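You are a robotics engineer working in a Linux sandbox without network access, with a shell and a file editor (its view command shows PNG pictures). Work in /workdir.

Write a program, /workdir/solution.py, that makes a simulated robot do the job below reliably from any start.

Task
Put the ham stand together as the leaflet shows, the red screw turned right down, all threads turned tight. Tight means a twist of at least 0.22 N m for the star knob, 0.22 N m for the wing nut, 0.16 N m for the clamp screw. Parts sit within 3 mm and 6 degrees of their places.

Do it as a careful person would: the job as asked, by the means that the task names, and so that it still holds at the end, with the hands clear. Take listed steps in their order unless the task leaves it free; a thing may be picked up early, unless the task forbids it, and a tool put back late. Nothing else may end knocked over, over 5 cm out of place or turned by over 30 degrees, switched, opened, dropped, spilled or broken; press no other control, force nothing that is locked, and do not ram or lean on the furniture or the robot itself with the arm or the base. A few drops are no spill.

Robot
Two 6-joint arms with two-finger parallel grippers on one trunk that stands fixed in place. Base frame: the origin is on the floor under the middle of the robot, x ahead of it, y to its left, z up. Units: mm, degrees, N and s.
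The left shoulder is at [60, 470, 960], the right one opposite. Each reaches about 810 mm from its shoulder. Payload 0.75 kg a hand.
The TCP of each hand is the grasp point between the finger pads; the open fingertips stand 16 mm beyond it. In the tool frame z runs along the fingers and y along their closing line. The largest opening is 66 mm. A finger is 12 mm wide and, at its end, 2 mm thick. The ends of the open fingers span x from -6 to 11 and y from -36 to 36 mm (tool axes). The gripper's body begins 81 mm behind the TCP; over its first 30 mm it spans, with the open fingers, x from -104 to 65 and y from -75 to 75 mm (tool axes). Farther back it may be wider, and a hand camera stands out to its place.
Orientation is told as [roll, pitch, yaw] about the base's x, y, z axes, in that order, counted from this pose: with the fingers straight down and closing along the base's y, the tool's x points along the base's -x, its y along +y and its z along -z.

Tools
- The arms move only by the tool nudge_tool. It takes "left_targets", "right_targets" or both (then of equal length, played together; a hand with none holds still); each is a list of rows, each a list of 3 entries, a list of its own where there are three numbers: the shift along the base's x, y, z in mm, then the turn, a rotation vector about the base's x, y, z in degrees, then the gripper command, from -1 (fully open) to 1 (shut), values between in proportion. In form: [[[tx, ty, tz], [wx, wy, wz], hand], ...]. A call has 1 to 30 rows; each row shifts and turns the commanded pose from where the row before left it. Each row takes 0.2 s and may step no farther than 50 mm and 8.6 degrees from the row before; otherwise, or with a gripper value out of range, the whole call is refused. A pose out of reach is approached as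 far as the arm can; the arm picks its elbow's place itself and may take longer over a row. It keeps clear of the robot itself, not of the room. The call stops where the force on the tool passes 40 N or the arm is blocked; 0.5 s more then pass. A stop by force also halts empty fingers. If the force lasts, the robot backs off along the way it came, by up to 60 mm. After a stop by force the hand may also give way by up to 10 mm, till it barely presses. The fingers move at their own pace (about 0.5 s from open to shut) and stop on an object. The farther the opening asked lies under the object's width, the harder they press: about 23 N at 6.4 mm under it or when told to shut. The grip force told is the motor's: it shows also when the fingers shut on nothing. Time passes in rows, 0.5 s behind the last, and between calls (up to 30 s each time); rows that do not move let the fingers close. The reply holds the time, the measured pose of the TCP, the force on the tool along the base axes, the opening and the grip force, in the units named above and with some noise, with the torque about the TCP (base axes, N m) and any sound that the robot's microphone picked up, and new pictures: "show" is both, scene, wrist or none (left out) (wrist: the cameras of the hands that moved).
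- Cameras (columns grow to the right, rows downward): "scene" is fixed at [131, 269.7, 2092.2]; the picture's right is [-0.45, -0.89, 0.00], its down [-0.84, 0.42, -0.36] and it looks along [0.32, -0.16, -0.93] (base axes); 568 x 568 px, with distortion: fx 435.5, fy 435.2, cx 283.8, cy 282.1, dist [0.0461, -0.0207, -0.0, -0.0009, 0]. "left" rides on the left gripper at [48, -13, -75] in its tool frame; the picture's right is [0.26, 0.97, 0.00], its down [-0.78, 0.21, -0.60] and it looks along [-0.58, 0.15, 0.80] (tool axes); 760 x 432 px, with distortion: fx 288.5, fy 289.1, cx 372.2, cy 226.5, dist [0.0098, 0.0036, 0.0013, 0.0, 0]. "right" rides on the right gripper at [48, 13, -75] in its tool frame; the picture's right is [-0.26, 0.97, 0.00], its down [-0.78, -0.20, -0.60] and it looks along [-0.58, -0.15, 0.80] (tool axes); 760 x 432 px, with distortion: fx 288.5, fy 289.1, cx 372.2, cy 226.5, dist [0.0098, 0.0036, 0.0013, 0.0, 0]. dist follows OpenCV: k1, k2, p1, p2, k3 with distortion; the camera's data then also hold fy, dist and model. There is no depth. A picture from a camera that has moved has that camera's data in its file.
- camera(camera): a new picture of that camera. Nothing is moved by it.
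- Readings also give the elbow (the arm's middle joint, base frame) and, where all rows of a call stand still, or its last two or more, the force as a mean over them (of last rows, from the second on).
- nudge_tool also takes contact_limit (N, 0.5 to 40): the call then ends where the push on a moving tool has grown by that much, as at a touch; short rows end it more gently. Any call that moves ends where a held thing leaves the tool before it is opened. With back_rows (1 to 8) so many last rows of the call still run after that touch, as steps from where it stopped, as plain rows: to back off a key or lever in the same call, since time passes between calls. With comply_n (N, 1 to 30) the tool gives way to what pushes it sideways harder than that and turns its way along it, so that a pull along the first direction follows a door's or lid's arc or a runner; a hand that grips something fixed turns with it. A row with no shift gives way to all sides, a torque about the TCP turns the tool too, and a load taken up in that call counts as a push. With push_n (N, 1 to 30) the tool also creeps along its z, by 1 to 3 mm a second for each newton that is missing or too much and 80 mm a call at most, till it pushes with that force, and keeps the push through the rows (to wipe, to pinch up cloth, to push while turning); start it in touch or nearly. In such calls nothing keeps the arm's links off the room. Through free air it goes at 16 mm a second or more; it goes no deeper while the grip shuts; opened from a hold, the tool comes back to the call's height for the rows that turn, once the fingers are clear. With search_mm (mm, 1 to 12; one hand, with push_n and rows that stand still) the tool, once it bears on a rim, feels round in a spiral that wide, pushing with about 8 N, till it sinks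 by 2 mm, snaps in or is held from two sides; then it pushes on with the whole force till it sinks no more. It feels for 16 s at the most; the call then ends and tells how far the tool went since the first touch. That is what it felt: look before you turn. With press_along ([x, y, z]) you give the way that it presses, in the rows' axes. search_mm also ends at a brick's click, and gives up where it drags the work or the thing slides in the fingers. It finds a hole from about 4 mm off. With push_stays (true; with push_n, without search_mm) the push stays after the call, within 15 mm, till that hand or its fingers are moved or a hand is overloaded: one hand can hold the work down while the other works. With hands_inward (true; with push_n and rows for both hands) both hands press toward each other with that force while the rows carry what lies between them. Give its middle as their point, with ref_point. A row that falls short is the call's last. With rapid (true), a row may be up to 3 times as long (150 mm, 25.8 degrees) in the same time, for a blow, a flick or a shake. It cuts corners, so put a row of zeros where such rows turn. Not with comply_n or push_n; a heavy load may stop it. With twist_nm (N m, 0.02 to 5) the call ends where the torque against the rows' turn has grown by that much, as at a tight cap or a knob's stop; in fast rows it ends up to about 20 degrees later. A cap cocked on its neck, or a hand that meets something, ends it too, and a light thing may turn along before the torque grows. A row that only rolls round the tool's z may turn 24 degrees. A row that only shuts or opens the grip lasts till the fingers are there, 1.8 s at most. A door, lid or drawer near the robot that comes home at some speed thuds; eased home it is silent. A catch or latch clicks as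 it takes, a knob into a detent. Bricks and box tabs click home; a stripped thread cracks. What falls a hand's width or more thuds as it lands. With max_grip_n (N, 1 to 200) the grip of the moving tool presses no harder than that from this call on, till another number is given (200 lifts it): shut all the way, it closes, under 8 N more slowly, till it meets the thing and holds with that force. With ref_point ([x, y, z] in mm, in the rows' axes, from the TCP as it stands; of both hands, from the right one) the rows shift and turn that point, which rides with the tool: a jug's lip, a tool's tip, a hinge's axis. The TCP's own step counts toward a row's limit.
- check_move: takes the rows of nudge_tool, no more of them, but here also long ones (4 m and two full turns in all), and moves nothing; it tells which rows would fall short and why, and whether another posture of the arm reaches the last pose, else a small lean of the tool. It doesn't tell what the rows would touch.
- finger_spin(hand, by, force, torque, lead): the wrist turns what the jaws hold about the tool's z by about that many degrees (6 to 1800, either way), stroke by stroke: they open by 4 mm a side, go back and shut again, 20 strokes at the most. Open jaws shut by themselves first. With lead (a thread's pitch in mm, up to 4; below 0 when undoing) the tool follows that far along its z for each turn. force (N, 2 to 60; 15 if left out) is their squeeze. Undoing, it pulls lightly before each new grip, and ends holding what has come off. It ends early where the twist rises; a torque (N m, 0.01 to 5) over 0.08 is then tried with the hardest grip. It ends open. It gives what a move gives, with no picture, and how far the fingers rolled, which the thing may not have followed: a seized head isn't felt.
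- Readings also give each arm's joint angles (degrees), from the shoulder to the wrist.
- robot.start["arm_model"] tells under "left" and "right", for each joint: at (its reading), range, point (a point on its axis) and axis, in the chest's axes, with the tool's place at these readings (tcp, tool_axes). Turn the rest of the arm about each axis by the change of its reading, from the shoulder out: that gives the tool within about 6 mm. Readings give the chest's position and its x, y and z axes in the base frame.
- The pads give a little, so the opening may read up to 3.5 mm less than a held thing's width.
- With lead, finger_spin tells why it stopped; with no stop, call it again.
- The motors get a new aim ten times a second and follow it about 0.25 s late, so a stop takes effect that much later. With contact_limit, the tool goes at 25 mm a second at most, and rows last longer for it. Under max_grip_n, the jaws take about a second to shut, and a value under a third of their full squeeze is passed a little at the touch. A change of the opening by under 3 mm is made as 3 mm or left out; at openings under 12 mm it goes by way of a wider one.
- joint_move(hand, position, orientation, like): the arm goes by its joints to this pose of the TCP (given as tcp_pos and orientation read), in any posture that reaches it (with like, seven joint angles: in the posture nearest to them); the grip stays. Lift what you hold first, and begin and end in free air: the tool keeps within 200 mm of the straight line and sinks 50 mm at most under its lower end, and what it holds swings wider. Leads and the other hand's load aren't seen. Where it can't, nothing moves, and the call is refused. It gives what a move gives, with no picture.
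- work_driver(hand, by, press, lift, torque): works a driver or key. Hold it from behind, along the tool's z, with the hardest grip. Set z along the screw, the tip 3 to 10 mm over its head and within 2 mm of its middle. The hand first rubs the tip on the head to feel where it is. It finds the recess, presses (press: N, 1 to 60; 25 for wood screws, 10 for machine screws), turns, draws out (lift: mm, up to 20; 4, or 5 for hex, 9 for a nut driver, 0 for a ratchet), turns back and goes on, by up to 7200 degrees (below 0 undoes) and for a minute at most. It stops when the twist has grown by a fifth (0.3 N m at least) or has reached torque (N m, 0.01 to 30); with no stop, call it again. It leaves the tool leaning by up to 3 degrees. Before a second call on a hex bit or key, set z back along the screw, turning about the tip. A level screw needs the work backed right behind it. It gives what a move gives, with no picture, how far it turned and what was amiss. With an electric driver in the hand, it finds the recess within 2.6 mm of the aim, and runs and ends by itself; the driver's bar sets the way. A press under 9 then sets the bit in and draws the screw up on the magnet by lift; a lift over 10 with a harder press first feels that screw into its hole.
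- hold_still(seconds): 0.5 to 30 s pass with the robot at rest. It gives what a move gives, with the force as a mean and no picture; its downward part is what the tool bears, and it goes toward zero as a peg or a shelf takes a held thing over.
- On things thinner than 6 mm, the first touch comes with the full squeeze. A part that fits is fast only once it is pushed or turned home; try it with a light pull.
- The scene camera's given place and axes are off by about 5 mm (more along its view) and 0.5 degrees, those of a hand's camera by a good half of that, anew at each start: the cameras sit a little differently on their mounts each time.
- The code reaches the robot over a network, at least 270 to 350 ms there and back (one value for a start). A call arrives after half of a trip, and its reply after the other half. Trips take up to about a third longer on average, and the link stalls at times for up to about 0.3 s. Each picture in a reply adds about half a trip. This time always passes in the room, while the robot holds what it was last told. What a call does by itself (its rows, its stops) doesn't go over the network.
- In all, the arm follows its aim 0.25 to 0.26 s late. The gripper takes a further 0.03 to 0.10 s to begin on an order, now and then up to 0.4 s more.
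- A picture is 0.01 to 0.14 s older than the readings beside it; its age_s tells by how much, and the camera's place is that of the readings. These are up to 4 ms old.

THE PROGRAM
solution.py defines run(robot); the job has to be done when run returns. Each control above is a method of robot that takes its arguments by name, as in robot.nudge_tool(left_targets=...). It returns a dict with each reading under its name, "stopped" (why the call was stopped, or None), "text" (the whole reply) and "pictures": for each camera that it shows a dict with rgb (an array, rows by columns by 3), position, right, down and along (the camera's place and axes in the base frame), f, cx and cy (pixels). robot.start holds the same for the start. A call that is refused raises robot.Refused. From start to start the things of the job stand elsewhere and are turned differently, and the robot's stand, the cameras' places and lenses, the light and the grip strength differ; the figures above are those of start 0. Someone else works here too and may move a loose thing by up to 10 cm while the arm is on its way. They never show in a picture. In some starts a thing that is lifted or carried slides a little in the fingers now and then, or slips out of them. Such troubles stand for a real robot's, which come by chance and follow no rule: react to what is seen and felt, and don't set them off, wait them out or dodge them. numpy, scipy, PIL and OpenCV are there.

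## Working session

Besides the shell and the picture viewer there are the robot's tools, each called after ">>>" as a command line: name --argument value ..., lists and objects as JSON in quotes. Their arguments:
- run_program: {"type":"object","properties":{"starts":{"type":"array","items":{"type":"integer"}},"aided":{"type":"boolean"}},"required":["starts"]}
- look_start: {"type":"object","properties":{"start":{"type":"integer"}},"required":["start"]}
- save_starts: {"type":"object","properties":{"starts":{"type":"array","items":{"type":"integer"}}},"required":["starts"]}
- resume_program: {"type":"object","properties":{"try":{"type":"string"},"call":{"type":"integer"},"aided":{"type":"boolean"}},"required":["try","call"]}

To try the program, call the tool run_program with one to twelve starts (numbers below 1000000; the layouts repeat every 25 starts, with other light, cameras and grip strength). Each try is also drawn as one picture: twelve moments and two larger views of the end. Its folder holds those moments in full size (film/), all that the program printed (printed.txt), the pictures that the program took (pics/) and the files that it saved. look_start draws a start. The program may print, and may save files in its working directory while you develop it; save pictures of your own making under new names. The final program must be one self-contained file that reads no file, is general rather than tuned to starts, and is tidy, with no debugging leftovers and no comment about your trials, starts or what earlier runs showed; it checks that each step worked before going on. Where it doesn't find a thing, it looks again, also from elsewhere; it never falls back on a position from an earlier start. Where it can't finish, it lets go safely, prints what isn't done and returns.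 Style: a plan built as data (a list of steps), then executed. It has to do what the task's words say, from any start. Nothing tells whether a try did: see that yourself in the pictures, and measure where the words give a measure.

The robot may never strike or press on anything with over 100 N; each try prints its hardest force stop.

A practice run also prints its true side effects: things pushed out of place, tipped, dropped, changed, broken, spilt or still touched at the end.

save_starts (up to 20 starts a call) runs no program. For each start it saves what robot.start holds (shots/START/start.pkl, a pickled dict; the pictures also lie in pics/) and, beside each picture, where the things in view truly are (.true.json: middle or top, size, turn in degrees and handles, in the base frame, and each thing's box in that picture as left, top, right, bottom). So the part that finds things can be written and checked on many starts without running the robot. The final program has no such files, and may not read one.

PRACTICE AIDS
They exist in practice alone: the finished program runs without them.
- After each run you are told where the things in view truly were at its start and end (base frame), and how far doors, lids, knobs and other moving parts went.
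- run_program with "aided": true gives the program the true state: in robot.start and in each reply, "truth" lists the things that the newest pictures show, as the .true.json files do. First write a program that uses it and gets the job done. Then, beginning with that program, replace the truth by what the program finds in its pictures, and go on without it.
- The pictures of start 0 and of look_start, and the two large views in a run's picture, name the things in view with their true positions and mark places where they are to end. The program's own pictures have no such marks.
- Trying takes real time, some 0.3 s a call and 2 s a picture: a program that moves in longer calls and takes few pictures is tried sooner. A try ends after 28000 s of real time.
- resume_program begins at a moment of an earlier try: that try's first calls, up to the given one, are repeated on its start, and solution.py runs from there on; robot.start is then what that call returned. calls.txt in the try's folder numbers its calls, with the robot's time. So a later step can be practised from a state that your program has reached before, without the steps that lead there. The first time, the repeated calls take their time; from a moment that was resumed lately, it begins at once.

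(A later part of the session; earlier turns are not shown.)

```bash
cd /workdir; cat src/00_head.py src/10_geometry.py src/20_shapes.py
```

```text
import base64
import io
import itertools
import lzma
from dataclasses import dataclass, field
from functools import cache, cached_property

import cv2
import numpy as np
from scipy.linalg import block_diag
from scipy.spatial import ConvexHull
from scipy.spatial.transform import Rotation
from scipy.special import expit, softmax

# ---------------------------------------------------------------------------------------------
# Geometry. Poses are 4 x 4 matrices; lengths are mm. The world frame lies on the counter under
# the middle of the stand's board, x across the board away from the robot, y along it, z up.
# ---------------------------------------------------------------------------------------------
EX, EY, EZ = np.eye(3)
norm = np.linalg.norm


def unit(v):
    return v / np.maximum(norm(v, axis=-1, keepdims=True), 1e-12)


def turn(vector):
    """The rotation matrix of a rotation vector in degrees."""
    return cv2.Rodrigues(np.radians(np.asarray(vector, float)))[0]


def turn_vector(rotation):
    return np.degrees(Rotation.from_matrix(rotation[..., :3, :3]).as_rotvec())


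def pose(position=(0, 0, 0), rotation=np.eye(3)):
    matrix = np.eye(4)
    matrix[:3, :3], matrix[:3, 3] = rotation, position
    return matrix


def spun(axis, degrees):
    return pose(rotation=turn(np.asarray(axis, float) * degrees))


def inverse(matrix):
    return pose(-matrix[:3, :3].T @ matrix[:3, 3], matrix[:3, :3].T)


def apply(matrix, points):
    return np.asarray(points, float) @ matrix[:3, :3].T + matrix[:3, 3]


def shifted(matrix, offset):
    moved = matrix.copy()
    moved[..., :3, 3] += offset
    return moved


def backed(tool, distance):
    """A tool drawn back along its fingers."""
    return shifted(tool, -distance * tool[..., :3, 2])


def about(point, vector):
    """The motion that turns the world about a point by a rotation vector."""
    rotation = turn(vector)
    return pose(point - rotation @ point, rotation)


def blend(first, second, share):
    rotation = turn(share * turn_vector(second[:3, :3] @ first[:3, :3].T)) @ first[:3, :3]
    return pose(first[:3, 3] + share * (second[:3, 3] - first[:3, 3]), rotation)


def angle(a, b):
    return np.degrees(np.arccos(np.clip(np.sum(unit(a) * unit(b), axis=-1), -1, 1)))


def swing(a, b):
    """The shortest rotation vector that takes direction a to direction b."""
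    axis = np.cross(a, b)
    if norm(axis) < 1e-9:
        axis = np.cross(a, EX if abs(a[0]) < 0.9 else EY)
    return unit(axis) * angle(a, b)


def heading(direction):
    return np.degrees(np.arctan2(direction[1], direction[0]))


def wrap(degrees, period=360):
    return (degrees + period / 2) % period - period / 2


def box(xs, ys, zs):
    return np.array(list(itertools.product(xs, ys, zs)), float)


def lathe(profile, at=(0, 0), sides=28):
    """A convex body of revolution from (radius, height) pairs."""
    a = np.arange(sides) * 2 * np.pi / sides
    grow = 2 / (1 + np.cos(np.pi / sides))
    return np.concatenate([np.c_[at[0] + grow * r * np.cos(a), at[1] + grow * r * np.sin(a), np.full(sides, z)]
                           for r, z in profile])


def plate(outline, half):
    """A convex outline in the x-z plane, extruded to both sides along y."""
    return np.array([(x, y, z) for x, z in outline for y in (-half, half)], float)


def prism(outline, low, high):
    return np.array([(x, y, z) for x, y in outline for z in (low, high)], float)


def rounded(half_x, half_y, radius):
    a = np.radians(np.arange(0, 91, 22.5))
    return [(sx * (half_x - radius + radius * np.cos(t)), sy * (half_y - radius + radius * np.sin(t)))
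            for sx in (-1, 1) for sy in (-1, 1) for t in a]


def copies(piece, count):
    return [apply(spun(EZ, 360 * k / count), piece) for k in range(count)]


def star(tip, valley, low, high):
    """A six-lobed grip."""
    edge = [(0, tip), (6, tip - 0.12 * (tip - valley)), (14, tip - 0.5 * (tip - valley)), (30, valley)]
    lobe = [(r * np.cos(np.radians(a)), s * r * np.sin(np.radians(a))) for a, r in edge for s in (-1, 1)]
    return copies(prism(lobe + [(0, 0)], low, high), 6)


def bore(x, radius, z, up, y=0.0):
    """The mouth of a round hole: its rim and the way it faces."""
    return lathe([(radius, z)], (x, y)), up * EZ


def through(xs, radius, height):
    return [bore(x, radius, z, up) for x in xs for z, up in ((0, -1), (height, 1))]


def planes_of(piece):
    planes = ConvexHull(piece).equations
    return planes[np.unique(planes.round(5), axis=0, return_index=True)[1]]


def edges_of(piece, spacing):
    """Short stretches of a convex piece's edges: the middle, the stretch and the two faces' planes of each."""
    hull, rows = ConvexHull(piece), []
    for face, k in itertools.product(range(len(hull.simplices)), range(3)):
        other = hull.neighbors[face, k]
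        if other > face and hull.equations[face, :3] @ hull.equations[other, :3] < 0.99999:
            rows += [np.r_[row, hull.equations[face], hull.equations[other]]
                     for row in stretches(*piece[np.delete(hull.simplices[face], k)], spacing)]
    return np.array(rows)


def stretches(start, stop, spacing):
    count = int(norm(stop - start) / spacing) + 1
    return [np.r_[start + (stop - start) * (k + 0.5) / count, (stop - start) / count] for k in range(count)]


def skin(pieces, spacing):
    """Points that cover the surfaces of convex pieces, their corners among them."""
    points = [np.vstack(pieces)]
    for piece in pieces:
        for a, b, c in piece[ConvexHull(piece).simplices]:
            steps = int(2 * max(norm(b - a), norm(c - a), norm(c - b)) / spacing) + 1
            u, v = np.mgrid[:steps + 1, :steps + 1].reshape(2, -1) / steps
            points.append((a + np.outer(u, b - a) + np.outer(v, c - a))[u + v < 1.0001])
    points = np.vstack(points)
    return points[np.unique(np.floor(points / spacing), axis=0, return_index=True)[1]]


def carry(poses, points):
    """Points as each of many poses places them."""
    return np.swapaxes(poses[..., :3, :3] @ points.T + poses[..., :3, 3:], -1, -2)


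def cross_matrix(vectors):
    return -np.cross(vectors[..., None, :], np.eye(3))


# ---------------------------------------------------------------------------------------------
# The kit. A part's frame has its origin in the middle of its underside and z up as it is built in.
# ---------------------------------------------------------------------------------------------
@dataclass
class Shape:
    """A union of convex pieces."""
    pieces: list
    mouths: list = field(default_factory=list)
    symmetry: int = 1       # turns about z that leave it the same; 0 for a round thing
    flips: bool = False     # whether it is the same upside down

    def __post_init__(self):
        self.corners = np.vstack(self.pieces)
        self.planes = [planes_of(piece) for piece in self.pieces]
        self.low, self.high = self.corners.min(0), self.corners.max(0)
        self.middle = (self.low + self.high) / 2
        self.radius = norm(self.corners - self.middle, axis=1).max()

    @cached_property
    def bulk(self):
        """The middle of its volume."""
        return np.average([piece.mean(0) for piece in self.pieces], axis=0,
                          weights=[ConvexHull(piece).volume for piece in self.pieces])

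    @cached_property
    def skin(self):
        return skin(self.pieces, 4.0)

    @cached_property
    def edges(self):
        return np.vstack([edges_of(piece, 1.5 + self.radius / 40) for piece in self.pieces])

    @cached_property
    def rims(self):
        """Short stretches of the mouths' rims: the middle, the stretch, the way out of the hole and the way it faces."""
        rows = [np.r_[row, unit(row[:3] - rim.mean(0)), facing] for rim, facing in self.mouths
                for a, b in zip(rim, np.roll(rim, -1, 0)) for row in stretches(a, b, 2.5)]
        return np.reshape(rows, (-1, 12))

    def hit(self, origin, rays):
        """How far along each ray from one point the shape is met."""
        nearest = np.full(len(rays), np.inf)
        for planes in self.planes:
            slope = rays @ planes[:, :3].T
            reach = -(planes[:, :3] @ origin + planes[:, 3]) / np.where(abs(slope) < 1e-9, 1e-9, slope)
            enter, leave = np.where(slope < -1e-9, reach, 0).max(1), np.where(slope >= -1e-9, reach, np.inf).min(1)
            nearest = np.where(enter < leave, np.minimum(nearest, enter), nearest)
        return nearest

    def distance(self, points):
        """How far points lie outside the shape (below zero: inside), at least."""
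        return np.min([(points @ p[:, :3].T + p[:, 3]).max(-1) for p in self.planes], axis=0)


def square_mouth(half_x, half_y, z, y=0.0):
    return np.array([(1, 1, 0), (-1, 1, 0), (-1, -1, 0), (1, -1, 0)]) * (half_x, half_y, 0) + (0.0, y, z), EZ


WING = [(6, 1), (11.4, 1.7), (18.3, 8.5), (20, 15), (18, 19), (13, 19.6), (7.2, 10)]
PARTS = {
    'ring': Shape([lathe([(19, 0), (19, 10)])], through([0], 4.6, 10), 0, True),
    'column': Shape([lathe([(15, 0), (15, 12), (12, 14.5)]),
                     lathe([(12, 14.5), (13.6, 22), (15, 30), (14.4, 40), (12.9, 52), (12.5, 65)]),
                     lathe([(12.5, 65), (15, 68), (15, 80)])], through([0], 4.6, 80), 0),
    'sleeve': Shape([lathe([(9, 0), (9, 30)])], through([0], 4.6, 30), 0, True),
    'yoke': Shape(copies(plate([(64, 0), (64, 28), (32, 28), (9, 11), (9, 0)], 13), 2)
                  + [box((-9, 9), (-13, 13), (0, 11))], through([-48, 48], 4.8, 28), 2),
    'bar': Shape([box((-64, 64), (-13, 13), (0, 12))],
                 through([-48, 48], 4.8, 12) + through([0], 4.3, 12), 2, True),
    'knob': Shape([lathe([(9, 0), (9, 16.3)])] + star(17, 13.2, 16.3, 27), [bore(0, 4.3, 0, -1)], 6),
    'screw': Shape([lathe([(3.1, 0), (3.9, 0.8), (3.9, 24.5)]), lathe([(8, 24.5), (8, 32.8)])]
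                   + star(15, 11.2, 32.8, 43.1), [], 6),
    'foot': Shape([box((-60, 60), (-22, 22), (0, 8)), box((-12, 12), (-12, 12), (8, 28))],
                  through([-44, 44], 4.8, 8) + [square_mouth(6.5, 6.5, 28)], 2),
    'nut': Shape([lathe([(8, 0), (8, 10)])] + copies(plate(WING, 1.4), 2), through([0], 4.2, 10), 2),
    'cradle': Shape([box((-6, 6), (-6, 6), (0, 25))]
                    + copies(plate([(0, 24), (50, 51), (48, 55), (0, 30)], 18.5), 2), [], 2),
    'dish': Shape([np.vstack([prism(rounded(55, 28, 7), 4, 18), prism(rounded(52, 25, 6), 0, 0)])], [], 2),
    'pin': Shape([lathe([(5, 0), (6, 1), (6, 59), (5, 60)])], [], 0, True),
}

# The ways a part may be found lying, as the direction in its frame that points up.
UP, DOWN, SIDE = (0, 0, 1), (0, 0, -1), (0, 1, 0)
LIES = {'ring': [UP, SIDE], 'column': [UP, DOWN, SIDE], 'sleeve': [UP, SIDE], 'yoke': [UP, DOWN, SIDE],
        'bar': [UP, SIDE], 'knob': [UP, DOWN, SIDE], 'screw': [UP, DOWN, SIDE, (1, 1, 0)], 'foot': [UP, DOWN, SIDE, (1, 0, -4)],
        'nut': [UP, DOWN, SIDE, (1, 1.7, 0), (-1, 1.7, 0)], 'cradle': [UP, DOWN, SIDE, (-1.1, 0, 1)],
        'dish': [UP, DOWN], 'pin': [UP, SIDE]}


def attitudes(kind, ups, step):
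    """The distinct rotations, so many degrees apart, in which one of these directions of a part points up."""
    found, symmetry = [], PARTS[kind].symmetry
    for up in unit(np.array(ups, float)):
        period = 360 if abs(up[2]) < 1 else 360 / symmetry if symmetry else step
        found += [turn(yaw * EZ) @ turn(swing(up, EZ)) for yaw in np.arange(0, period, step)]
    return found


MAT_TOP, DECK = 8.0, 33.0
ROD_Y, ROD_X, ROD_TOP = 155.0, 48.0, 205.5
STUD_Y, STUD_X, STUD_TOP = -145.0, 44.0, 53.0
PIN_Y, PIN_X = -62.0, 55.0
RECESS_Y = 34.8
BOARD = Shape([box((-75, 75), (-200, 200), (MAT_TOP, DECK))],
              [bore(x, 6.6, DECK, 1, PIN_Y) for x in (-PIN_X, PIN_X)] + [square_mouth(29, 56, DECK, RECESS_Y)])
RODS, STUDS = ([lathe([(4, DECK), (4, top - 0.8), (3.2, top)], (side * x, y), 20) for side in (-1, 1)]
               for x, y, top in ((ROD_X, ROD_Y, ROD_TOP), (STUD_X, STUD_Y, STUD_TOP)))
POSTS = Shape(RODS + STUDS)
LEAFLET = Shape([plate([(-96.5, 0), (-95.5, 0), (53, 260), (52, 260)], 210)])     # its printed face
LEAFLET_STAND = plate([(-98, 0), (98, 0), (52, 266)], 212)

# One finger of a shut gripper, and the rest of the hand, in the tool's frame.
FINGER = [np.vstack([box((-2, 8.5), (0, 2), (16,)), box((-24, 21), (5, 27), (-45,))]),
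          np.vstack([plate([(15 + 14 * np.cos(a), -53 + 14 * np.sin(a)) for a in np.radians(range(-30, 111, 20))], 10)
                     + (0, 15.5, 0), box((-35, 17), (6, 25), (-74,)), box((-30,), (5, 27), (-45,))])]
HAND_BODY = [box((-30, 22), (-75, 75), (-108, -76)), box((22, 65), (-24, 24), (-108, -73)),
             box((-125, -57), (-21, 21), (-145, -90)), box((-57, 12), (-21, 21), (-140, -108)),
             lathe([(36, -137), (36, -215)], sides=12)]


def fingers(opening):
    return [(piece + (0, opening / 2, 0)) * (1, side, 1) for side in (-1, 1) for piece in FINGER]
```

```bash
cd /workdir; cat src/30_arm.py src/35_room.py src/38_net.py
```

```text
# ---------------------------------------------------------------------------------------------
# The arms. Joint angles are degrees, poses here are told from the shoulder.
# ---------------------------------------------------------------------------------------------
ELBOW_OUT, UPPER_ARM, FOREARM, HAND = 60.0, 300.0, 300.0, 199.8
SHOULDERS = {'left': np.array([60.0, 470.0, 960.0]), 'right': np.array([60.0, -470.0, 960.0])}
JOINT_LOW = np.array([-170, -95, 24, -165, 12, -168.0])
JOINT_HIGH = np.array([170, 67, 160, 165, 123, 168.0])
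FINGERS_DOWN = np.diag([-1.0, 1.0, -1.0])
WIDEST = 66.0


def hinge(axis, degrees):
    """Rotation matrices about the base's y (axis 1) or z (axis 2) for an array of angles."""
    c, s = np.cos(np.radians(degrees)), np.sin(np.radians(degrees))
    i, j = (axis + 1) % 3, (axis + 2) % 3
    matrix = np.zeros(np.shape(degrees) + (3, 3))
    matrix[..., axis, axis], matrix[..., i, i], matrix[..., j, j] = 1, c, c
    matrix[..., i, j], matrix[..., j, i] = -s, s
    return matrix


def links(joints):
    """The elbow's and the wrist's place and the tool's rotation."""
    q = np.moveaxis(np.asarray(joints, float), -1, 0)
    upper = hinge(2, q[0]) @ hinge(1, q[1])
    fore = upper @ hinge(1, q[2])
    elbow = upper @ np.array([ELBOW_OUT, 0, UPPER_ARM])
    return elbow, elbow + FOREARM * fore[..., 2], fore @ hinge(2, q[3]) @ hinge(1, q[4]) @ hinge(2, q[5])


def forward(joints):
    _, wrist, rotation = links(joints)
    tool = np.zeros(wrist.shape[:-1] + (4, 4))
    tool[..., :3, :3], tool[..., :3, 3], tool[..., 3, 3] = rotation, wrist + HAND * rotation[..., 2], 1
    return tool


def backward(tool):
    """The joint angles for tool poses, elbow up; out of reach, the elbow's angle is below its range."""
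    wrist = tool[..., :3, 3] - HAND * tool[..., :3, 2]
    upper, lead = np.hypot(ELBOW_OUT, UPPER_ARM), np.arctan2(ELBOW_OUT, UPPER_ARM)
    bend = np.arccos(np.clip((np.sum(wrist ** 2, -1) - upper ** 2 - FOREARM ** 2) / (2 * upper * FOREARM), -1, 1))
    waist = np.degrees(np.arctan2(wrist[..., 1], wrist[..., 0]))
    shoulder = np.degrees(np.arctan2(np.hypot(wrist[..., 0], wrist[..., 1]), wrist[..., 2]) - lead
                          - np.arctan2(FOREARM * np.sin(bend), upper + FOREARM * np.cos(bend)))
    elbow = np.degrees(bend + lead)
    w = np.swapaxes(hinge(2, waist) @ hinge(1, shoulder + elbow), -1, -2) @ tool[..., :3, :3]
    hand = np.degrees([np.arctan2(w[..., 1, 2], w[..., 0, 2]), np.arccos(np.clip(w[..., 2, 2], -1, 1)),
                       np.arctan2(w[..., 2, 1], -w[..., 2, 0])])
    return np.stack([waist, shoulder, elbow, *hand], -1)


def leeway(joints):
    """How many degrees the joint that is nearest to the end of its working range has left."""
    return np.minimum(joints - JOINT_LOW, JOINT_HIGH - joints).min(-1)


def aim(bearing, tilt, roll=0.0):
    """The tool's rotation with the fingers leaning out of the vertical toward a bearing."""
    return hinge(2, bearing) @ hinge(1, -np.asarray(tilt)) @ FINGERS_DOWN @ hinge(2, -np.asarray(roll))


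def droop(joints):
    """How far the soft joints give way to the arm's weight, and the friction that holds each back."""
    elbow, wrist, rotation = links(joints)
    q = np.moveaxis(np.asarray(joints, float), -1, 0)
    hand, fore = wrist + HAND / 2 * rotation[..., 2], (elbow + wrist) / 2
    upper = 0.4 * elbow + 0.7 * fore + 0.9 * hand
    lower = 0.7 * fore + 0.9 * hand - 1.6 * elbow
    outward = hinge(2, q[0])[..., 0]
    shoulder, bend, none = np.sum(upper * outward, -1) / 102, np.sum(lower * outward, -1) / 102, 0 * q[0]
    pitch_axis = (hinge(2, q[0]) @ hinge(1, q[1] + q[2]) @ hinge(2, q[3]))[..., 1]
    load = np.cross(hand - wrist, -EZ) * 0.9 / 102
    sag = [none, 0.16 * shoulder, 0.17 * bend, 0.8 * np.sum(load * unit(wrist - elbow), -1),
           0.3 * np.sum(load * pitch_axis, -1), none]
    friction = [none + 0.28, 0.15 + 0.06 * abs(shoulder), none + 0.45, none + 0.13, none + 0.11, none + 0.22]
    return np.stack(sag, -1), np.stack(friction, -1)


class Arm:
    """One arm: its readings, its calibration and the rows that move it."""

    def __init__(self, robot, side):
        self.robot, self.side = robot, side
        self.read(robot.start)
        self.base = pose(SHOULDERS[side])       # the shoulder in the world
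        self.offsets = np.zeros(6)              # true joint angles less their readings
        self.given_mount = inverse(forward(self.joints)) @ self.camera_pose(robot.start['pictures'][side])
        self.mount = self.given_mount           # the camera in the tool's frame
        self.way = np.zeros(6)                  # the way that each joint has last moved
        self.aimed = self.joints - 0.75 * droop(self.joints)[0]
        self.width = self.opening

    def read(self, reply):
        side = self.side
        rotation = Rotation.from_euler('xyz', reply[side + '_orientation'], degrees=True).as_matrix()
        self.joints = backward(pose(reply[side + '_tcp_pos'] - SHOULDERS[side], rotation @ FINGERS_DOWN))
        self.opening = reply[side + '_opening']
        self.force, self.torque = np.array(reply[side + '_ft_force']), np.array(reply[side + '_wrist_torque'])

    def camera_pose(self, picture):
        return shifted(picture_pose(picture), -SHOULDERS[self.side])

    def place(self, joints):
        """Where the tool truly is at these readings."""
        return self.base @ forward(joints + self.offsets)

    def solve(self, tool):
        return backward(inverse(self.base) @ tool) - self.offsets

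    @property
    def tool(self):
        return self.place(self.joints)

    def send(self, aims, rest=0, **options):
        """Commands joint angles as rows; tells whether they all ran."""
        rows, last, grip = [], forward(self.aimed), float(np.clip(1 - 2 * self.width / WIDEST, -1, 1))
        for joints in aims:
            goal = forward(joints)
            shift, spin = goal[:3, 3] - last[:3, 3], turn_vector(goal[:3, :3] @ last[:3, :3].T)
            count = int(max(norm(shift) / 49, norm(spin) / 8.5)) + 1
            rows += [[(shift / count).tolist(), (spin / count).tolist(), grip]] * count
            last, self.aimed = goal, joints
        rows += [[[0, 0, 0], [0, 0, 0], grip]] * rest
        for first in range(0, len(rows), 30):
            reply = self.robot.nudge_tool(**{self.side + '_targets': rows[first:first + 30]}, **options)
            self.read(reply)
            if reply['stopped']:
                self.way[:] = 0
                self.anchor()
                return False
        return True

    def anchor(self):
        """In free air: takes the readings as the result of what was last commanded."""
        sag, friction = droop(self.joints)
        self.aimed = self.joints - sag + friction * self.way

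    def follow(self, path, free=True, **options):
        """Goes along joint angles, leading each joint by its sag and its friction."""
        path, reached, ways = np.asarray(path), self.joints.copy(), []
        for joints in path:
            moves = abs(joints - reached) > 0.08
            self.way[moves], reached[moves] = np.sign(joints - reached)[moves], joints[moves]
            ways.append(self.way.copy())
        sag, friction = droop(path)
        done = self.send(path - sag + friction * ways, **options)
        if free:
            self.anchor()
        return done

    def travel(self, stops, **options):
        """Goes by the joints through some postures, easing off at the end."""
        path = [self.joints]
        for stop in stops:
            start = path[-1]
            count = int(max(norm((forward(stop) - forward(start))[:3, 3]) / 40, norm(stop - start) / 11)) + 1
            path += [start + (stop - start) * k / count for k in range(1, count + 1)]
        ending = [path[-2] + (path[-1] - path[-2]) * share for share in (0.6, 0.9, 1.0)]
        return self.follow(path[1:-1] + ending, **options)

    def slide(self, goal, pace=12.0, **options):
        """Moves the tool straight to a pose, so many mm a row."""
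        start = self.tool
        spin = norm(turn_vector(goal[:3, :3] @ start[:3, :3].T))
        count = int(max(norm(goal[:3, 3] - start[:3, 3]) / pace, spin / 6)) + 1
        shares = np.r_[np.arange(1, count), count - 0.3, count] / count
        return self.follow(self.solve(np.array([blend(start, goal, share) for share in shares])), **options)

    def grip(self, width):
        self.width = width
        self.send([], rest=1)

    def look(self):
        picture = self.robot.camera(camera=self.side)['pictures'][self.side]
        return View(picture, self, backward(self.camera_pose(picture) @ inverse(self.given_mount)))


# ---------------------------------------------------------------------------------------------
# What stands in the way.
# ---------------------------------------------------------------------------------------------
MAT = box((-110, 110), (-550, 550), (0, MAT_TOP))
WORKPLACE = [box((-134, 460), (-880, 880), (-30, 0)), MAT]
FITTINGS = ([lathe([(4.5, 0), (4.5, 19)], (70, y)) for y in (270, 340, 410, 470)]
            + [box((-22, 25), (y - 5, y + 5), (0, 16)) for y in (495, 445, -285, -335)]
            + [box((53, 87), (-414, -251), (0, 33)), box((54, 86), (-501, -469), (0, 25))]
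            + [box((-86, -75), (y - 15, y + 15), (0, 25)) for y in (-115, 115)] + [box((-15, 15), (-211, 211), (0, 25))])
CLUTTER = [box((285, 460), (-880, 880), (0, 330)), box((-130, 110), (600, 880), (0, 4)), box((-80, 60), (615, 880), (0, 35)),
           box((155, 330), (454, 690), (0, 16)), box((198, 330), (480, 660), (0, 55)), box((186, 330), (260, 434), (0, 16)),
           box((155, 262), (133, 206), (0, 33)), box((222, 330), (-680, -515), (0, 200)), box((160, 330), (-880, -685), (0, 25)),
           lathe([(72, 0), (72, 73)], (27, -690))]
FINGER_SKIN = np.vstack([skin([np.vstack([FINGER[0][:4], (FINGER[0][:4] + FINGER[0][4:]) / 2])], 3.0),
                         skin(FINGER, 7.0)])
BODY_SKIN = skin(HAND_BODY, 11.0)
BODY_MARGIN = 5.0


def finger_skin(opening):
    return np.vstack([(FINGER_SKIN + (0, opening / 2, 0)) * (1, side, 1) for side in (-1, 1)])


class Relief:
    """Solids as seen from above: the height of what stands on each square millimetre."""
    CORNER, SIZE = np.array([-260, -880]), np.array([720, 1760])
    REACHES = (0, 1, 2, 4, 7, 12, 20)
    LINK_RADIUS = 42

    def __init__(self, solids, ground=None):
        top = np.full(self.SIZE, -400, np.float32) if ground is None else ground.top.copy()
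        for solid in solids:
            self.stamp(top, solid)
        self.top, self.spread = top, None

    def stamp(self, top, solid):
        low = np.clip(np.floor(solid.min(0)[:2]) - self.CORNER, 0, self.SIZE).astype(int)
        high = np.clip(np.ceil(solid.max(0)[:2]) + 1 - self.CORNER, 0, self.SIZE).astype(int)
        x, y = np.ogrid[low[0]:high[0], low[1]:high[1]]
        roof, floor = np.inf, -np.inf
        for a, b, c, d in planes_of(solid):
            height = -(a * (x + self.CORNER[0]) + b * (y + self.CORNER[1]) + d - 0.3) / (c if abs(c) > 1e-6 else 1e-6)
            roof, floor = (np.minimum(roof, height), floor) if c > -1e-6 else (roof, np.maximum(floor, height))
        patch = top[low[0]:high[0], low[1]:high[1]]
        np.maximum(patch, np.where(roof >= floor, roof - 0.3, -400), out=patch)

    def levels(self):
        """The relief, widened by each of the reaches and by the radius of the arm's links."""
        if self.spread is None:
            level, self.spread = np.round(self.top * 10).astype(np.int16), []
            for reach in range(self.REACHES[-1] + 1):
                if reach in self.REACHES:
                    self.spread.append(level.ravel())
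                level = cv2.dilate(level, cv2.getStructuringElement((cv2.MORPH_CROSS, cv2.MORPH_RECT)[reach % 2], (3, 3)))
            side = 2 * (self.LINK_RADIUS - self.REACHES[-1]) - 9
            self.spread.append(cv2.dilate(level, np.ones((side, side), np.uint8)).ravel())
        return self.spread

    def cells(self, points):
        x = np.clip((points[..., 0] + (0.5 - self.CORNER[0])).astype(np.int32), 0, self.SIZE[0] - 1)
        y = np.clip((points[..., 1] + (0.5 - self.CORNER[1])).astype(np.int32), 0, self.SIZE[1] - 1)
        return x * self.SIZE[1] + y

    def height(self, points, reach=0):
        return self.levels()[self.REACHES.index(reach)][self.cells(np.asarray(points))] / 10

    def clearance(self, poses, points):
        """The room, up to 20 mm, that is left round some points in each of many poses (below zero: they touch)."""
        levels, rooms = self.levels(), []
        for some in np.array_split(np.float32(poses), len(poses) // 100 + 1):
            placed = carry(some, np.float32(points))
            cells, z = self.cells(placed), 10 * placed[..., 2]
            room = np.full(z.shape, float(self.REACHES[-1]), np.float32)
            near = z < levels[-2][cells] + 10 * self.REACHES[-1]
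            cells, z = cells[near], z[near]
            gaps = [reach ** 2 + (np.maximum(z - level[cells], 0) / 10) ** 2 for reach, level in zip(self.REACHES, levels[1:-1])]
            room[near] = np.minimum(np.sqrt(np.min(gaps, axis=0)), (z - levels[0][cells]) / 10)
            rooms.append(room.min(-1))
        return np.concatenate(rooms)

    def room_for(self, arm, joints, points=None):
        """The clearance of an arm in each of some postures, with these points (tool frame) beside its body."""
        tools = arm.place(joints)
        elbow, wrist, _ = links(joints + arm.offsets)
        line = apply(arm.base, elbow[:, None] + (wrist - elbow)[:, None] * np.linspace(0, 1, 12)[:, None])
        room = np.minimum((line[..., 2] - self.levels()[-1][self.cells(line)] / 10).min(-1) - self.LINK_RADIUS,
                          self.clearance(tools, BODY_SKIN) - BODY_MARGIN)
        return room if points is None else np.minimum(room, self.clearance(tools, points))


@cache
def ground():
    return Relief(WORKPLACE + BOARD.pieces)


@cache
def furnishings():
    return Relief(FITTINGS + CLUTTER + POSTS.pieces)


class Room:
    """The ground, which the fingertips may come close to, and the things on it, which they should not."""

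    def __init__(self, solids):
        self.things = Relief(solids, furnishings())
        self.whole = Relief([], ground())
        np.maximum(self.whole.top, self.things.top, out=self.whole.top)

    def risk(self, arm, tools, opening):
        """How bad each of these tool poses is: infinite if out of reach or in touch with something."""
        joints, points = arm.solve(tools), finger_skin(opening)
        risk = np.where(leeway(joints) > 0, 3 * np.exp(-abs(leeway(joints)) / 4), np.inf)
        for measure, least, weight, fade in ((lambda some: ground().clearance(tools[some], points), 0.8, 3, 1.5),
                                             (lambda some: self.whole.room_for(arm, joints[some]), 0, 5, 3),
                                             (lambda some: self.things.clearance(tools[some], points), 0.8, 10, 2.5)):
            some = np.isfinite(risk)
            if some.any():
                room = measure(some)
                risk[some] += np.where(room > least, weight * np.exp(-abs(room) / fade), np.inf)
        return risk

    def risk_along(self, arm, stages, opening):
        """The worst risk that each of some tools meets in going through stages."""
        risk = np.zeros(len(stages[0]))
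        for tools in stages:
            risk[leeway(arm.solve(tools)) <= 0] = np.inf
        for tools in stages:
            some = np.isfinite(risk)
            risk[some] = np.maximum(risk[some], self.risk(arm, tools[some], opening))
        return risk


# ---------------------------------------------------------------------------------------------
# A small U-net tells for each 2 x 2 pixels what they show, and whether it is the mouth of a hole.
# ---------------------------------------------------------------------------------------------
LABELS = ['nothing', *PARTS, 'board', 'post', 'leaflet', 'hole']


@cache
def network():
    """Its layers as (kernel, bias). Each stored filter serves four times, a quarter turn further each time."""
    stream, arrays, layers = io.BytesIO(lzma.decompress(base64.b85decode(''.join(WEIGHTS.split())))), [], []
    while header := stream.read(20):
        *sizes, scale = np.frombuffer(header, np.float32)
        arrays.append(scale * np.frombuffer(stream.read(int(np.prod(sizes))), np.int8).reshape(np.array(sizes, int)))
    for kernel, bias in zip(arrays[::2], arrays[1::2]):
        if bias.size == len(LABELS):
            layers.append((np.tile(kernel, (4, 1)), bias[0]))
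        else:
            turned = [np.rot90(np.roll(kernel, k * kernel.shape[2] // 4 * bool(layers), 2), k) for k in range(4)]
            layers.append((np.concatenate(turned, 3), np.tile(bias[0], 4)))
    return layers


def segment(rgb, masked):
    """For each label a picture of half the size: its chance, from 0 to 255."""
    layers = iter(network())

    def convolve(x, stride=1):
        kernel, bias = next(layers)
        margin, (height, width, _) = (len(kernel) - stride) // 2, x.shape
        wide, total = np.pad(x, ((margin, margin), (margin, margin), (0, 0))), 0
        for i, j in np.ndindex(kernel.shape[:2]):
            total += wide[i:i + height:stride, j:j + width:stride] @ kernel[i, j]
        return total + bias

    def block(x):
        return x + convolve(np.maximum(convolve(x / np.sqrt(np.mean(x * x, 2, keepdims=True) + 0.1)), 0))

    def doubled(x):
        return cv2.resize(x, None, fx=2, fy=2)

    rows, columns = masked.shape
    colours = np.log((rgb + 12.0) / 100) @ [(0.55, 4, -2.5), (0.55, -4, -2.5), (0.55, 0, 5)]
    x = np.tile(np.float32([0, 0, 0, 1]), (rows + -rows % 32, columns + -columns % 32, 1))
    x[:rows, :columns] = np.dstack([colours * (masked == 0)[..., None], masked])
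    x, skips, scores = np.maximum(convolve(x, 2), 0), [], 0
    for _ in range(4):
        skips.append(x)
        x = block(convolve(np.max([x[::2, ::2], x[::2, 1::2], x[1::2, ::2], x[1::2, 1::2]], axis=0)))
    x = block(x)
    for depth in (3, 2, 1, 0):
        x = block(skips[depth] + doubled(convolve(x)))
        if depth < 3:
            scores = convolve(x) + (doubled(scores) if depth < 2 else 0)
    scores = np.moveaxis(scores[:rows // 2, :columns // 2], 2, 0)
    chances = np.concatenate([softmax(scores[:-1], axis=0), expit(scores[-1:])])
    return dict(zip(LABELS, np.ascontiguousarray(chances * 255 + 0.5).astype(np.uint8)))
```

```bash
cd /workdir; cat src/40_camera.py src/55_fit.py src/60_routes.py
```

```text
# ---------------------------------------------------------------------------------------------
# Pictures, and the calibration of an arm from the pictures of its own camera.
# ---------------------------------------------------------------------------------------------
def picture_pose(picture):
    left, _, right = np.linalg.svd(np.c_[picture['right'], picture['down'], picture['along']])
    return pose(picture['position'], left @ right)


class View:
    """A picture with its camera; a hand's camera comes with the arm and its joint angles."""

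    def __init__(self, picture, arm=None, joints=None):
        self.rgb, self.arm, self.joints = picture['rgb'], arm, joints
        self.size = np.array(self.rgb.shape[1::-1])
        self.focus = np.array([picture['f'], picture.get('fy', picture['f'])])
        self.centre = np.array([picture['cx'], picture['cy']])
        self.dist = np.array(picture.get('dist', np.zeros(5)), float)
        self.opening = arm.opening if arm else 0.0
        self.pose = arm.place(joints) @ arm.mount if arm else picture_pose(picture)

    def local(self, points):
        return (points - self.pose[:3, 3]) @ self.pose[:3, :3]

    def pixels(self, local):
        flat = np.clip(local[..., :2] / np.maximum(local[..., 2:], 1.0), -30, 30)
        k1, k2, p1, p2, k3 = self.dist
        near = np.clip(flat, -1.6, 1.6)
        r = np.minimum(np.sum(flat ** 2, -1, keepdims=True), 2.6)
        bent = flat * (1 + r * (k1 + r * (k2 + r * k3))) + 2 * near * (near @ (p2, p1))[..., None] + r * (p2, p1)
        return bent * self.focus + self.centre

    def project(self, points):
        return self.pixels(self.local(points))

    def flat(self, pixels):
        """Where pixels lie on the plane at depth one."""
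        matrix = np.array([[self.focus[0], 0, self.centre[0]], [0, self.focus[1], self.centre[1]], [0, 0, 1]])
        return cv2.undistortPoints(np.array(pixels, float).reshape(-1, 1, 2), matrix, self.dist).reshape(-1, 2)

    def rays(self, pixels):
        flat = self.flat(pixels)
        return unit(np.c_[flat, np.ones(len(flat))] @ self.pose[:3, :3].T)

    @cached_property
    def covered(self):
        return self.blind(1.5)

    @cached_property
    def clear(self):
        """The pixels that lie well away from the fingers and the picture's edge."""
        return cv2.erode(1 - self.covered, np.ones((5, 5), np.uint8), borderValue=0)

    @cached_property
    def labels(self):
        return segment(self.rgb, self.covered)

    def is_clear(self, pixels):
        column, row = np.moveaxis(np.clip(pixels + 0.5, 0, self.size - 1).astype(int), -1, 0)
        return self.clear[row, column] > 0

    def shows(self, points):
        local = self.local(points)
        return (local[..., 2] > 20) & self.is_clear(self.pixels(local))

    def chance(self, label, pixels):
        """How likely it is that a grid of pixels shows this."""
        return cv2.remap(self.labels[label], np.float32((pixels - 0.5) / 2), None, cv2.INTER_LINEAR) / 255

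    def border(self, label, pixels, normals, is_rim, reach):
        """How many pixels along its normal the label's border lies from each pixel, and how much that counts."""
        steps = np.outer(reach, np.linspace(-1.5, 1.5, 31))
        lines = pixels[:, None] + normals[:, None] * steps[..., None]
        inside = np.where(is_rim[:, None], self.chance('hole', lines), self.chance(label, lines)) - 0.5
        before, after = inside[:, :-1], inside[:, 1:]
        places = steps[:, :-1] + 0.1 * reach[:, None] * before / np.maximum(before - after, 1e-6)
        places[(before <= 0) | (after > 0) | ~self.is_clear(lines[:, 1:])] = np.inf
        offset = places[np.arange(len(places)), abs(places).argmin(1)]
        found = offset < np.inf
        return np.where(found, offset, 2 * reach * np.sign(inside[:, 15])), np.where(found, 1.0, 0.2)

    def blind(self, margin):
        """The pixels that the hand's own fingers may cover."""
        mask = np.zeros(self.size[::-1], np.uint8)
        for piece in fingers(self.opening):
            local = apply(inverse(self.arm.mount), piece)
            grown = local[:, None] + margin * box((-1, 1), (-1, 1), (0,))
            cv2.fillConvexPoly(mask, cv2.convexHull(self.pixels(grown.reshape(-1, 3)).round().astype(np.int32)), 1)
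        return mask


def feature_tracks(views):
    """Spots that three or more views share: for each sighting its view, its spot and its flat position."""
    sift, found, groups = cv2.SIFT_create(2000, contrastThreshold=0.02), [], {}
    for view in views:
        keys, marks = sift.detectAndCompute(cv2.cvtColor(view.rgb, cv2.COLOR_RGB2GRAY), 1 - view.blind(4.0))
        found.append((view.flat([np.subtract(key.pt, 0.25) for key in keys]), np.sqrt(marks / marks.sum(1)[:, None])))

    def root(item):
        while groups.setdefault(item, item) != item:
            item = groups[item]
        return item

    for i, j in itertools.combinations(range(len(views)), 2):
        likeness = found[i][1] @ found[j][1].T
        own, other, back = np.arange(len(likeness)), likeness.argmax(1), likeness.argmax(0)
        best = likeness[own, other]
        likeness[own, other] = 0
        sure = (1 - best < 0.64 * (1 - likeness.max(1))) & (back[other] == own)
        if sure.sum() < 20:
            continue
        own, other = own[sure], other[sure]
        _, fits = cv2.findEssentialMat(found[i][0][own], found[j][0][other], np.eye(3), cv2.RANSAC, 0.999, 0.0035)
        if fits is not None and fits.sum() >= 18:
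            for a, b in zip(own[fits[:, 0] > 0], other[fits[:, 0] > 0]):
                groups[root((i, a))] = root((j, b))
    tracks = {}
    for item in list(groups):
        tracks.setdefault(root(item), []).append(item)
    tracks = [track for track in tracks.values() if 3 <= len(track) == len({view for view, _ in track})]
    sightings = [(view, spot, found[view][0][key]) for spot, track in enumerate(tracks) for view, key in track]
    return [np.array(column) for column in zip(*sightings)]


def summed(index, values, count):
    total = np.zeros((count,) + values.shape[1:])
    np.add.at(total, index, values)
    return total


def calibrate(arm, views):
    """Fits the joint offsets and the camera's mount so that the views agree; returns the spots that they share."""
    seen_in, spot, flat = feature_tracks(views)
    count, spots, joints = len(views), spot.max() + 1, np.array([view.joints for view in views])
    spread = np.r_[0.01, [1.5] * 4, 4, [3] * 3, [0.35] * 3, np.tile([0.2] * 3 + [0.04] * 3, count)]
    state = np.zeros(len(spread))

    def cameras(values):
        mount = arm.given_mount @ pose(values[6:9], turn(values[9:12]))
        poses, slack = arm.base @ forward(joints + values[:6]) @ mount, values[12:].reshape(-1, 6)
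        poses[:, :3, 3] += slack[:, :3]
        poses[:, :3, :3] = Rotation.from_rotvec(slack[:, 3:], degrees=True).as_matrix() @ poses[:, :3, :3]
        return poses, mount

    for scale in (30, 20, 12, 8, 5, 3, 2, 1.5, 1, 1, 0.7, 0.7, 0.7, 0.7):
        poses = cameras(state)[0]
        origin, axes = poses[seen_in, :3, 3], poses[seen_in, :3, :3]
        if scale > 1:
            ray = unit(np.einsum('nij,nj->ni', axes, np.c_[flat, np.ones(len(flat))]))
            across = np.eye(3) - ray[:, :, None] * ray[:, None]
            firmness = summed(spot, across, spots) + 1e-9 * np.eye(3)
            points = np.linalg.solve(firmness, summed(spot, across @ origin[..., None], spots))[..., 0]
        offset = points[spot] - origin
        local = np.einsum('nji,nj->ni', axes, offset)
        depth = np.maximum(local[:, 2:], 1)
        sound = (np.linalg.eigvalsh(firmness)[:, 0] > 0.003) & (summed(spot, depth[:, 0] < 30, spots) == 0)
        error = (local[:, :2] / depth - flat) * views[0].focus[0]
        weight = (sound[spot] / (1 + np.sum(error ** 2, 1) / scale ** 2) ** 1.5 / (0.5 * scale) ** 2)[:, None, None]
        by_point = np.concatenate([np.tile(np.eye(2), (len(flat), 1, 1)), (-local[:, :2] / depth)[..., None]], 2)
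        by_point = views[0].focus[0] / depth[..., None] * by_point @ np.swapaxes(axes, 1, 2)
        by_camera = np.concatenate([-by_point, np.radians(by_point @ cross_matrix(offset))], 2)
        point_t, camera_t = weight * np.swapaxes(by_point, 1, 2), weight * np.swapaxes(by_camera, 1, 2)
        point_inverse = np.linalg.inv(summed(spot, point_t @ by_point, spots) + 1e-5 * np.eye(3))
        point_pull = summed(spot, point_t @ error[..., None], spots)
        mixed = np.zeros((spots, count, 6, 3))
        mixed[spot, seen_in] = camera_t @ by_point
        mixed = mixed.reshape(spots, -1, 3)
        reduced = mixed @ point_inverse
        normal = block_diag(*summed(seen_in, camera_t @ by_camera, count)) - np.tensordot(reduced, mixed, ((0, 2), (0, 2)))
        pull = summed(seen_in, camera_t @ error[..., None], count).ravel() - (reduced @ point_pull).sum(0)[:, 0]
        moved = [cameras(state + 0.01 * step)[0] for step in np.eye(12, len(state))]
        chain = np.column_stack([np.c_[(m - poses)[:, :3, 3], turn_vector(m @ np.linalg.inv(poses))].ravel() * 100
                                 for m in moved] + [np.eye(6 * count)])
        step = -np.linalg.solve(chain.T @ normal @ chain + np.diag(spread ** -2), chain.T @ pull + state / spread ** 2)
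        state += step
        points -= (point_inverse @ (point_pull + (chain @ step @ mixed)[..., None]))[..., 0]
    poses, arm.mount = cameras(state)
    arm.offsets = state[:6]
    for view, camera in zip(views, poses):
        view.pose = camera
    return points[sound & (summed(spot, norm(error, axis=1) < 1.2, spots) >= 3)]


def level(arm, views, points):
    """Turns and shifts the arm's base so that the counter, on which most of the spots lie, is the plane z = 0."""
    points = points[(abs(points[:, 2]) < 40) & (abs(points[:, 0] - 50) < 200)]
    terms, rng = np.c_[points[:, :2], np.ones(len(points))], np.random.default_rng(0)
    guesses = [np.linalg.lstsq(terms[some], points[some, 2], rcond=None)[0]
               for some in rng.integers(len(points), size=(400, 3))]
    plane = max(guesses, key=lambda guess: np.sum(abs(terms @ guess - points[:, 2]) < 0.8))
    for scale in (1, 0.7, 0.5, 0.5):
        weight = 1 / (1 + ((terms @ plane - points[:, 2]) / scale) ** 2)
        plane = np.linalg.lstsq(terms * weight[:, None], points[:, 2] * weight, rcond=None)[0]
    rebase(arm, views, pose(rotation=turn(swing(np.r_[-plane[:2], 1], EZ))) @ pose(-plane[2] * EZ))


def rebase(arm, views, motion):
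    arm.base = motion @ arm.base
    for view in views:
        view.pose = motion @ view.pose


# ---------------------------------------------------------------------------------------------
# Finding things in pictures and fitting their outlines.
# ---------------------------------------------------------------------------------------------
def outline(shape, placement, view, blockers=()):
    """What a view should show of a shape's silhouette and rims: points, pixels, normals, lengths and which are rims."""
    eye = apply(inverse(placement), view.pose[:3, 3])
    edges, rims = shape.edges, shape.rims
    edges = edges[(edges[:, 6:9] @ eye + edges[:, 9] > 0) != (edges[:, 10:13] @ eye + edges[:, 13] > 0)]
    rims = rims[np.sum(unit(eye - rims[:, :3]) * rims[:, 9:], 1) > 0.35]
    points, stretch = np.vstack([edges[:, :3], rims[:, :3]]), np.vstack([edges[:, 3:6], rims[:, 3:6]])
    is_rim = np.arange(len(points)) >= len(edges)
    out = unit(np.cross(points - eye, stretch))
    out *= np.sign(np.sum(out * np.vstack([edges[:, 6:9] + edges[:, 10:13], rims[:, 6:9]]), 1))[:, None]
    distance = norm(points - eye, axis=1)
    own = shape.hit(eye, unit(points + out * (distance * ~is_rim / view.focus[0])[:, None] - eye))
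    points, ahead, beside = (apply(placement, points + step) for step in (0, stretch, out))
    shown = np.where(is_rim, own > distance - 1, own == np.inf) & view.shows(points)
    for other, place in blockers:
        back = inverse(place)
        origin, rays = apply(back, view.pose[:3, 3]), unit(points - view.pose[:3, 3]) @ back[:3, :3].T
        near = shown & (norm(other.middle - origin) ** 2 - (rays @ (other.middle - origin)) ** 2 < other.radius ** 2)
        if near.any():
            shown[near] = other.hit(origin, rays[near]) > distance[near] - 2
    pixels, ahead, beside = view.project(np.array([points, ahead, beside])[:, shown])
    normals = unit((ahead - pixels)[:, ::-1] * (1, -1))
    normals *= np.sign(np.sum(normals * (beside - pixels), 1))[:, None]
    return points[shown], pixels, normals, norm(ahead - pixels, axis=1), is_rim[shown]


def misfits(model, placement, views, reach, blockers):
    """For each bit of outline: its point, the way out, how far out its border lies (mm), its trust, length and blur."""
    rows = [np.zeros((0, 10))]
    for view, (label, shape) in itertools.product(views, model.items()):
        others = [(other, placement) for other in model.values() if other is not shape]
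        points, pixels, normals, length, is_rim = outline(shape, placement, view, [*blockers, *others])
        if len(points):
            local = view.local(points)
            pixel = local[:, 2] / view.focus[0]
            offset, trust = view.border(label, pixels, normals, is_rim, np.maximum(reach / pixel, 2.5))
            out = np.c_[normals, -np.sum(normals * local[:, :2], 1) / local[:, 2]] @ view.pose[:3, :3].T
            rows.append(np.c_[points, out, offset * pixel, trust, length * pixel, np.hypot(0.2, 0.5 * pixel)])
    return np.vstack(rows)


@dataclass
class Fit:
    pose: np.ndarray
    share: float        # how much of the outline lies on a border in the pictures
    length: float       # mm of outline in sight


def refine(model, placement, views, spread, reaches=(8, 4, 2, 1.2, 1.2), blockers=(), axes=np.eye(3)):
    """Moves a model (shapes by label) onto the pictures; spread is how far it may shift and turn along the axes."""
    start, middle = placement, next(iter(model.values())).middle
    prior = block_diag(axes, axes) @ np.diag(np.asarray(spread, float) ** -2) @ block_diag(axes, axes).T
    for reach in reaches:
        rows, centre = misfits(model, placement, views, reach, blockers), apply(placement, middle)
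        slope = np.c_[rows[:, 3:6], np.radians(np.cross(rows[:, :3] - centre, rows[:, 3:6]))]
        offset, trust, length, blur = rows[:, 6:].T
        gone = np.r_[centre - apply(start, middle), turn_vector(placement[:3, :3] @ start[:3, :3].T)]
        step = np.zeros(6)
        for tolerance in (1.5, 0.7, 0.4, 0.3):
            scale = np.maximum(tolerance * reach, 1.5 * blur)
            weight = trust * length / 10 / blur ** 2 / (1 + ((offset - slope @ step) / scale) ** 2)
            step = np.linalg.solve(slope.T @ (slope * weight[:, None]) + prior, slope.T @ (weight * offset) - prior @ gone)
        placement = shifted(about(centre, step[3:]) @ placement, step[:3])
    fitting = trust / (1 + ((offset - slope @ step) / (2.5 * blur)) ** 4)
    return Fit(placement, np.sum(fitting * length / blur) / (np.sum(length / blur) + 1e-9), length.sum())


def hulls(views):
    """For each kind of part the points over the counter that most views see as such, with their votes."""
    grid = np.mgrid[-140:290:5, -720:720:5, 3:90:6].reshape(3, -1).T.astype(np.float32)
    votes = np.zeros((len(LABELS), len(grid)), np.uint8)
    for view in views:
        local = view.local(grid)
        cells = np.nonzero((local[:, 2] > 20) & (norm(local, axis=1) < 750) & (abs(local[:, 0]) < 1.5 * local[:, 2]))[0]
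        pixels = view.pixels(local[cells])
        clear = view.is_clear(pixels)
        column, row = (pixels[clear] / 2).astype(int).T
        votes[np.argmax([view.labels[label] for label in LABELS[:-1]], axis=0)[row, column], cells[clear]] += 1
    against, found = votes[[LABELS.index(label) for label in ('nothing', 'board', 'leaflet')]].sum(0), {}
    for kind in PARTS:
        own = votes[LABELS.index(kind)]
        likely = (own >= 2) & (own > against)
        found[kind] = grid[likely], own[likely] - 0.9 * against[likely]
    return found


def best_views(views, point, count):
    """The nearest views that show a point, from as many sides as may be."""
    views, chosen = [view for view in views if view.shows(point + box((-8, 8), (-8, 8), (0,))).sum() > 1], []
    while views and len(chosen) < count:
        def worth(view):
            sight = point - view.pose[:3, 3]
            return min([angle(sight, point - other.pose[:3, 3]) for other in chosen] + [35]) / norm(sight) ** 2
        chosen.append(max(views, key=worth))
        views.remove(chosen[-1])
    return chosen


def identify(kind, centre, views, blockers):
    """The pose of a part whose bulk lies about a point, whichever way up it is."""
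    shape, model, loose = PARTS[kind], {kind: PARTS[kind]}, (15, 15, 15, 25, 25, 25)
    views = best_views(views, centre, 6)
    guesses = [pose(centre - rotation @ shape.bulk, rotation) for rotation in attitudes(kind, LIES[kind], 30)]
    fits = [refine(model, guess, views[:3], loose, (14, 8, 5, 3), blockers) for guess in guesses]
    fits = [refine(model, fit.pose, views, loose, (5, 3, 2, 1.2, 1.2), blockers)
            for fit in sorted(fits, key=lambda fit: -fit.share)[:5]]
    return max(fits, key=lambda fit: fit.share)


def detect(kind, hull, views, known, blockers):
    """The best fit for a part of this kind that is none of the known ones (poses), or None."""
    shape, (points, votes), fits = PARTS[kind], hull, []
    for placement in known:
        votes = votes * (shape.distance(apply(inverse(placement), points)) > 7)
    while len(fits) < 3 and np.sum(votes) > 3 and not any(fit.share > 0.7 for fit in fits):
        strong = points[np.argsort(-votes)[:200]]
        centre = max(strong, key=lambda point: votes @ (norm(points - point, axis=1) < 12))
        for reach in (1.5, 1.2, 1.0):
            near = norm(points - centre, axis=1) < reach * shape.radius
            centre = np.average(points[near], axis=0, weights=votes[near] ** 2 + 1e-9)
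        fit = identify(kind, centre, views, blockers)
        apart = all(norm(apply(fit.pose, shape.middle) - apply(other, shape.middle)) > 8 for other in known)
        fits.append(fit if apart and fit.length > 3 * shape.radius else Fit(fit.pose, 0, 0))
        votes = votes * ~near
    best = max(fits, key=lambda fit: fit.share, default=None)
    return best if best and best.share > 0.45 else None


# ---------------------------------------------------------------------------------------------
# Ways through the room, and places to look from.
# ---------------------------------------------------------------------------------------------
class Trouble(Exception):
    """A step did not come out as it should."""


def between(start, stop):
    count = int(max(norm((forward(stop) - forward(start))[:3, 3]) / 8, norm(stop - start) / 3)) + 2
    return np.linspace(start, stop, count)


def route(arm, relief, goal, points):
    """Postures that lead from the arm's to the goal, with room for the hand and these points (tool frame)."""
    ends = np.array([arm.joints, goal])
    end_room, tools = relief.room_for(arm, ends, points), arm.place(ends)

    def lifted(tool, lift, back=0.0):
        inward = unit((arm.base[:3, 3] - tool[:3, 3]) * (1, 1, 0))
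        return np.clip(arm.solve(shifted(tool, lift * EZ + back * inward)), JOINT_LOW, JOINT_HIGH)

    def passable(start, stop):
        path = between(start, stop)
        away = norm(arm.place(path)[:, None, :3, 3] - tools[:, :3, 3], axis=-1)
        wanted = np.minimum((np.minimum(end_room - 1.2, 0.6 * end_room) + 0.1 * away).min(1), 14)
        return np.all(relief.room_for(arm, path, points) >= wanted)

    steps = [(0, 0), (30, 0), (70, 0), (120, 0), (120, 50), (180, 0), (180, 80), (250, 40), (250, 130)]
    exits, entries = ([stop for stop in [end] + [lifted(tool, *step) for step in steps[1:]] if passable(end, stop)]
                      for end, tool in zip(ends, tools))
    middle = arm.place(ends.mean(0))
    detours = [[]] + [[lifted(middle, max(height - middle[2, 3], 0), back)]
                      for height, back in ((180, 0), (270, 30), (320, 120), (320, 220))]
    options = [[ends[0], a, *via, b, goal] for a in exits for via in detours for b in entries]
    for stops in sorted(options, key=lambda option: norm(np.diff(option, axis=0) * (2, 2, 2, 1, 1, 1), axis=1).sum()):
        if all(passable(a, b) for a, b in zip(stops[1:-2], stops[2:-1])):
            return [b for a, b in zip(stops, stops[1:]) if norm(b - a) > 1e-6] or [goal]
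    raise Trouble('the %s arm finds no free way' % arm.side)


def lookouts(arm, relief, target, distances, points):
    """Postures in which the hand's camera has a clear sight of a point: joint angles, camera poses and room."""
    bearing, tilt, distance, row = np.array(list(itertools.product(
        np.arange(-180, 180, 15), (-15, 0, 15, 30, 45, 60), distances, (-0.5, -0.25, 0.0)))).T
    rotation, mount = aim(bearing, tilt), arm.mount
    sight = rotation @ mount[:3, :3] @ unit(np.c_[0 * row, row, 1 + 0 * row])[..., None]
    tools = np.tile(np.eye(4), (len(row), 1, 1))
    tools[:, :3, :3], tools[:, :3, 3] = rotation, target - sight[..., 0] * distance[:, None] - rotation @ mount[:3, 3]
    joints = arm.solve(tools)
    joints = joints[(leeway(joints) > 0) & (sight[:, 2, 0] < -0.25)]
    eyes = (arm.place(joints) @ mount)[:, :3, 3]
    line = eyes[:, None] + (target - eyes)[:, None] * np.linspace(0, 0.8, 30)[:, None]
    joints = joints[(line[..., 2] > relief.height(line)).all(1)]
    room = relief.room_for(arm, joints, points)
    return joints[room > 8], arm.place(joints[room > 8]) @ mount, room[room > 8]
```

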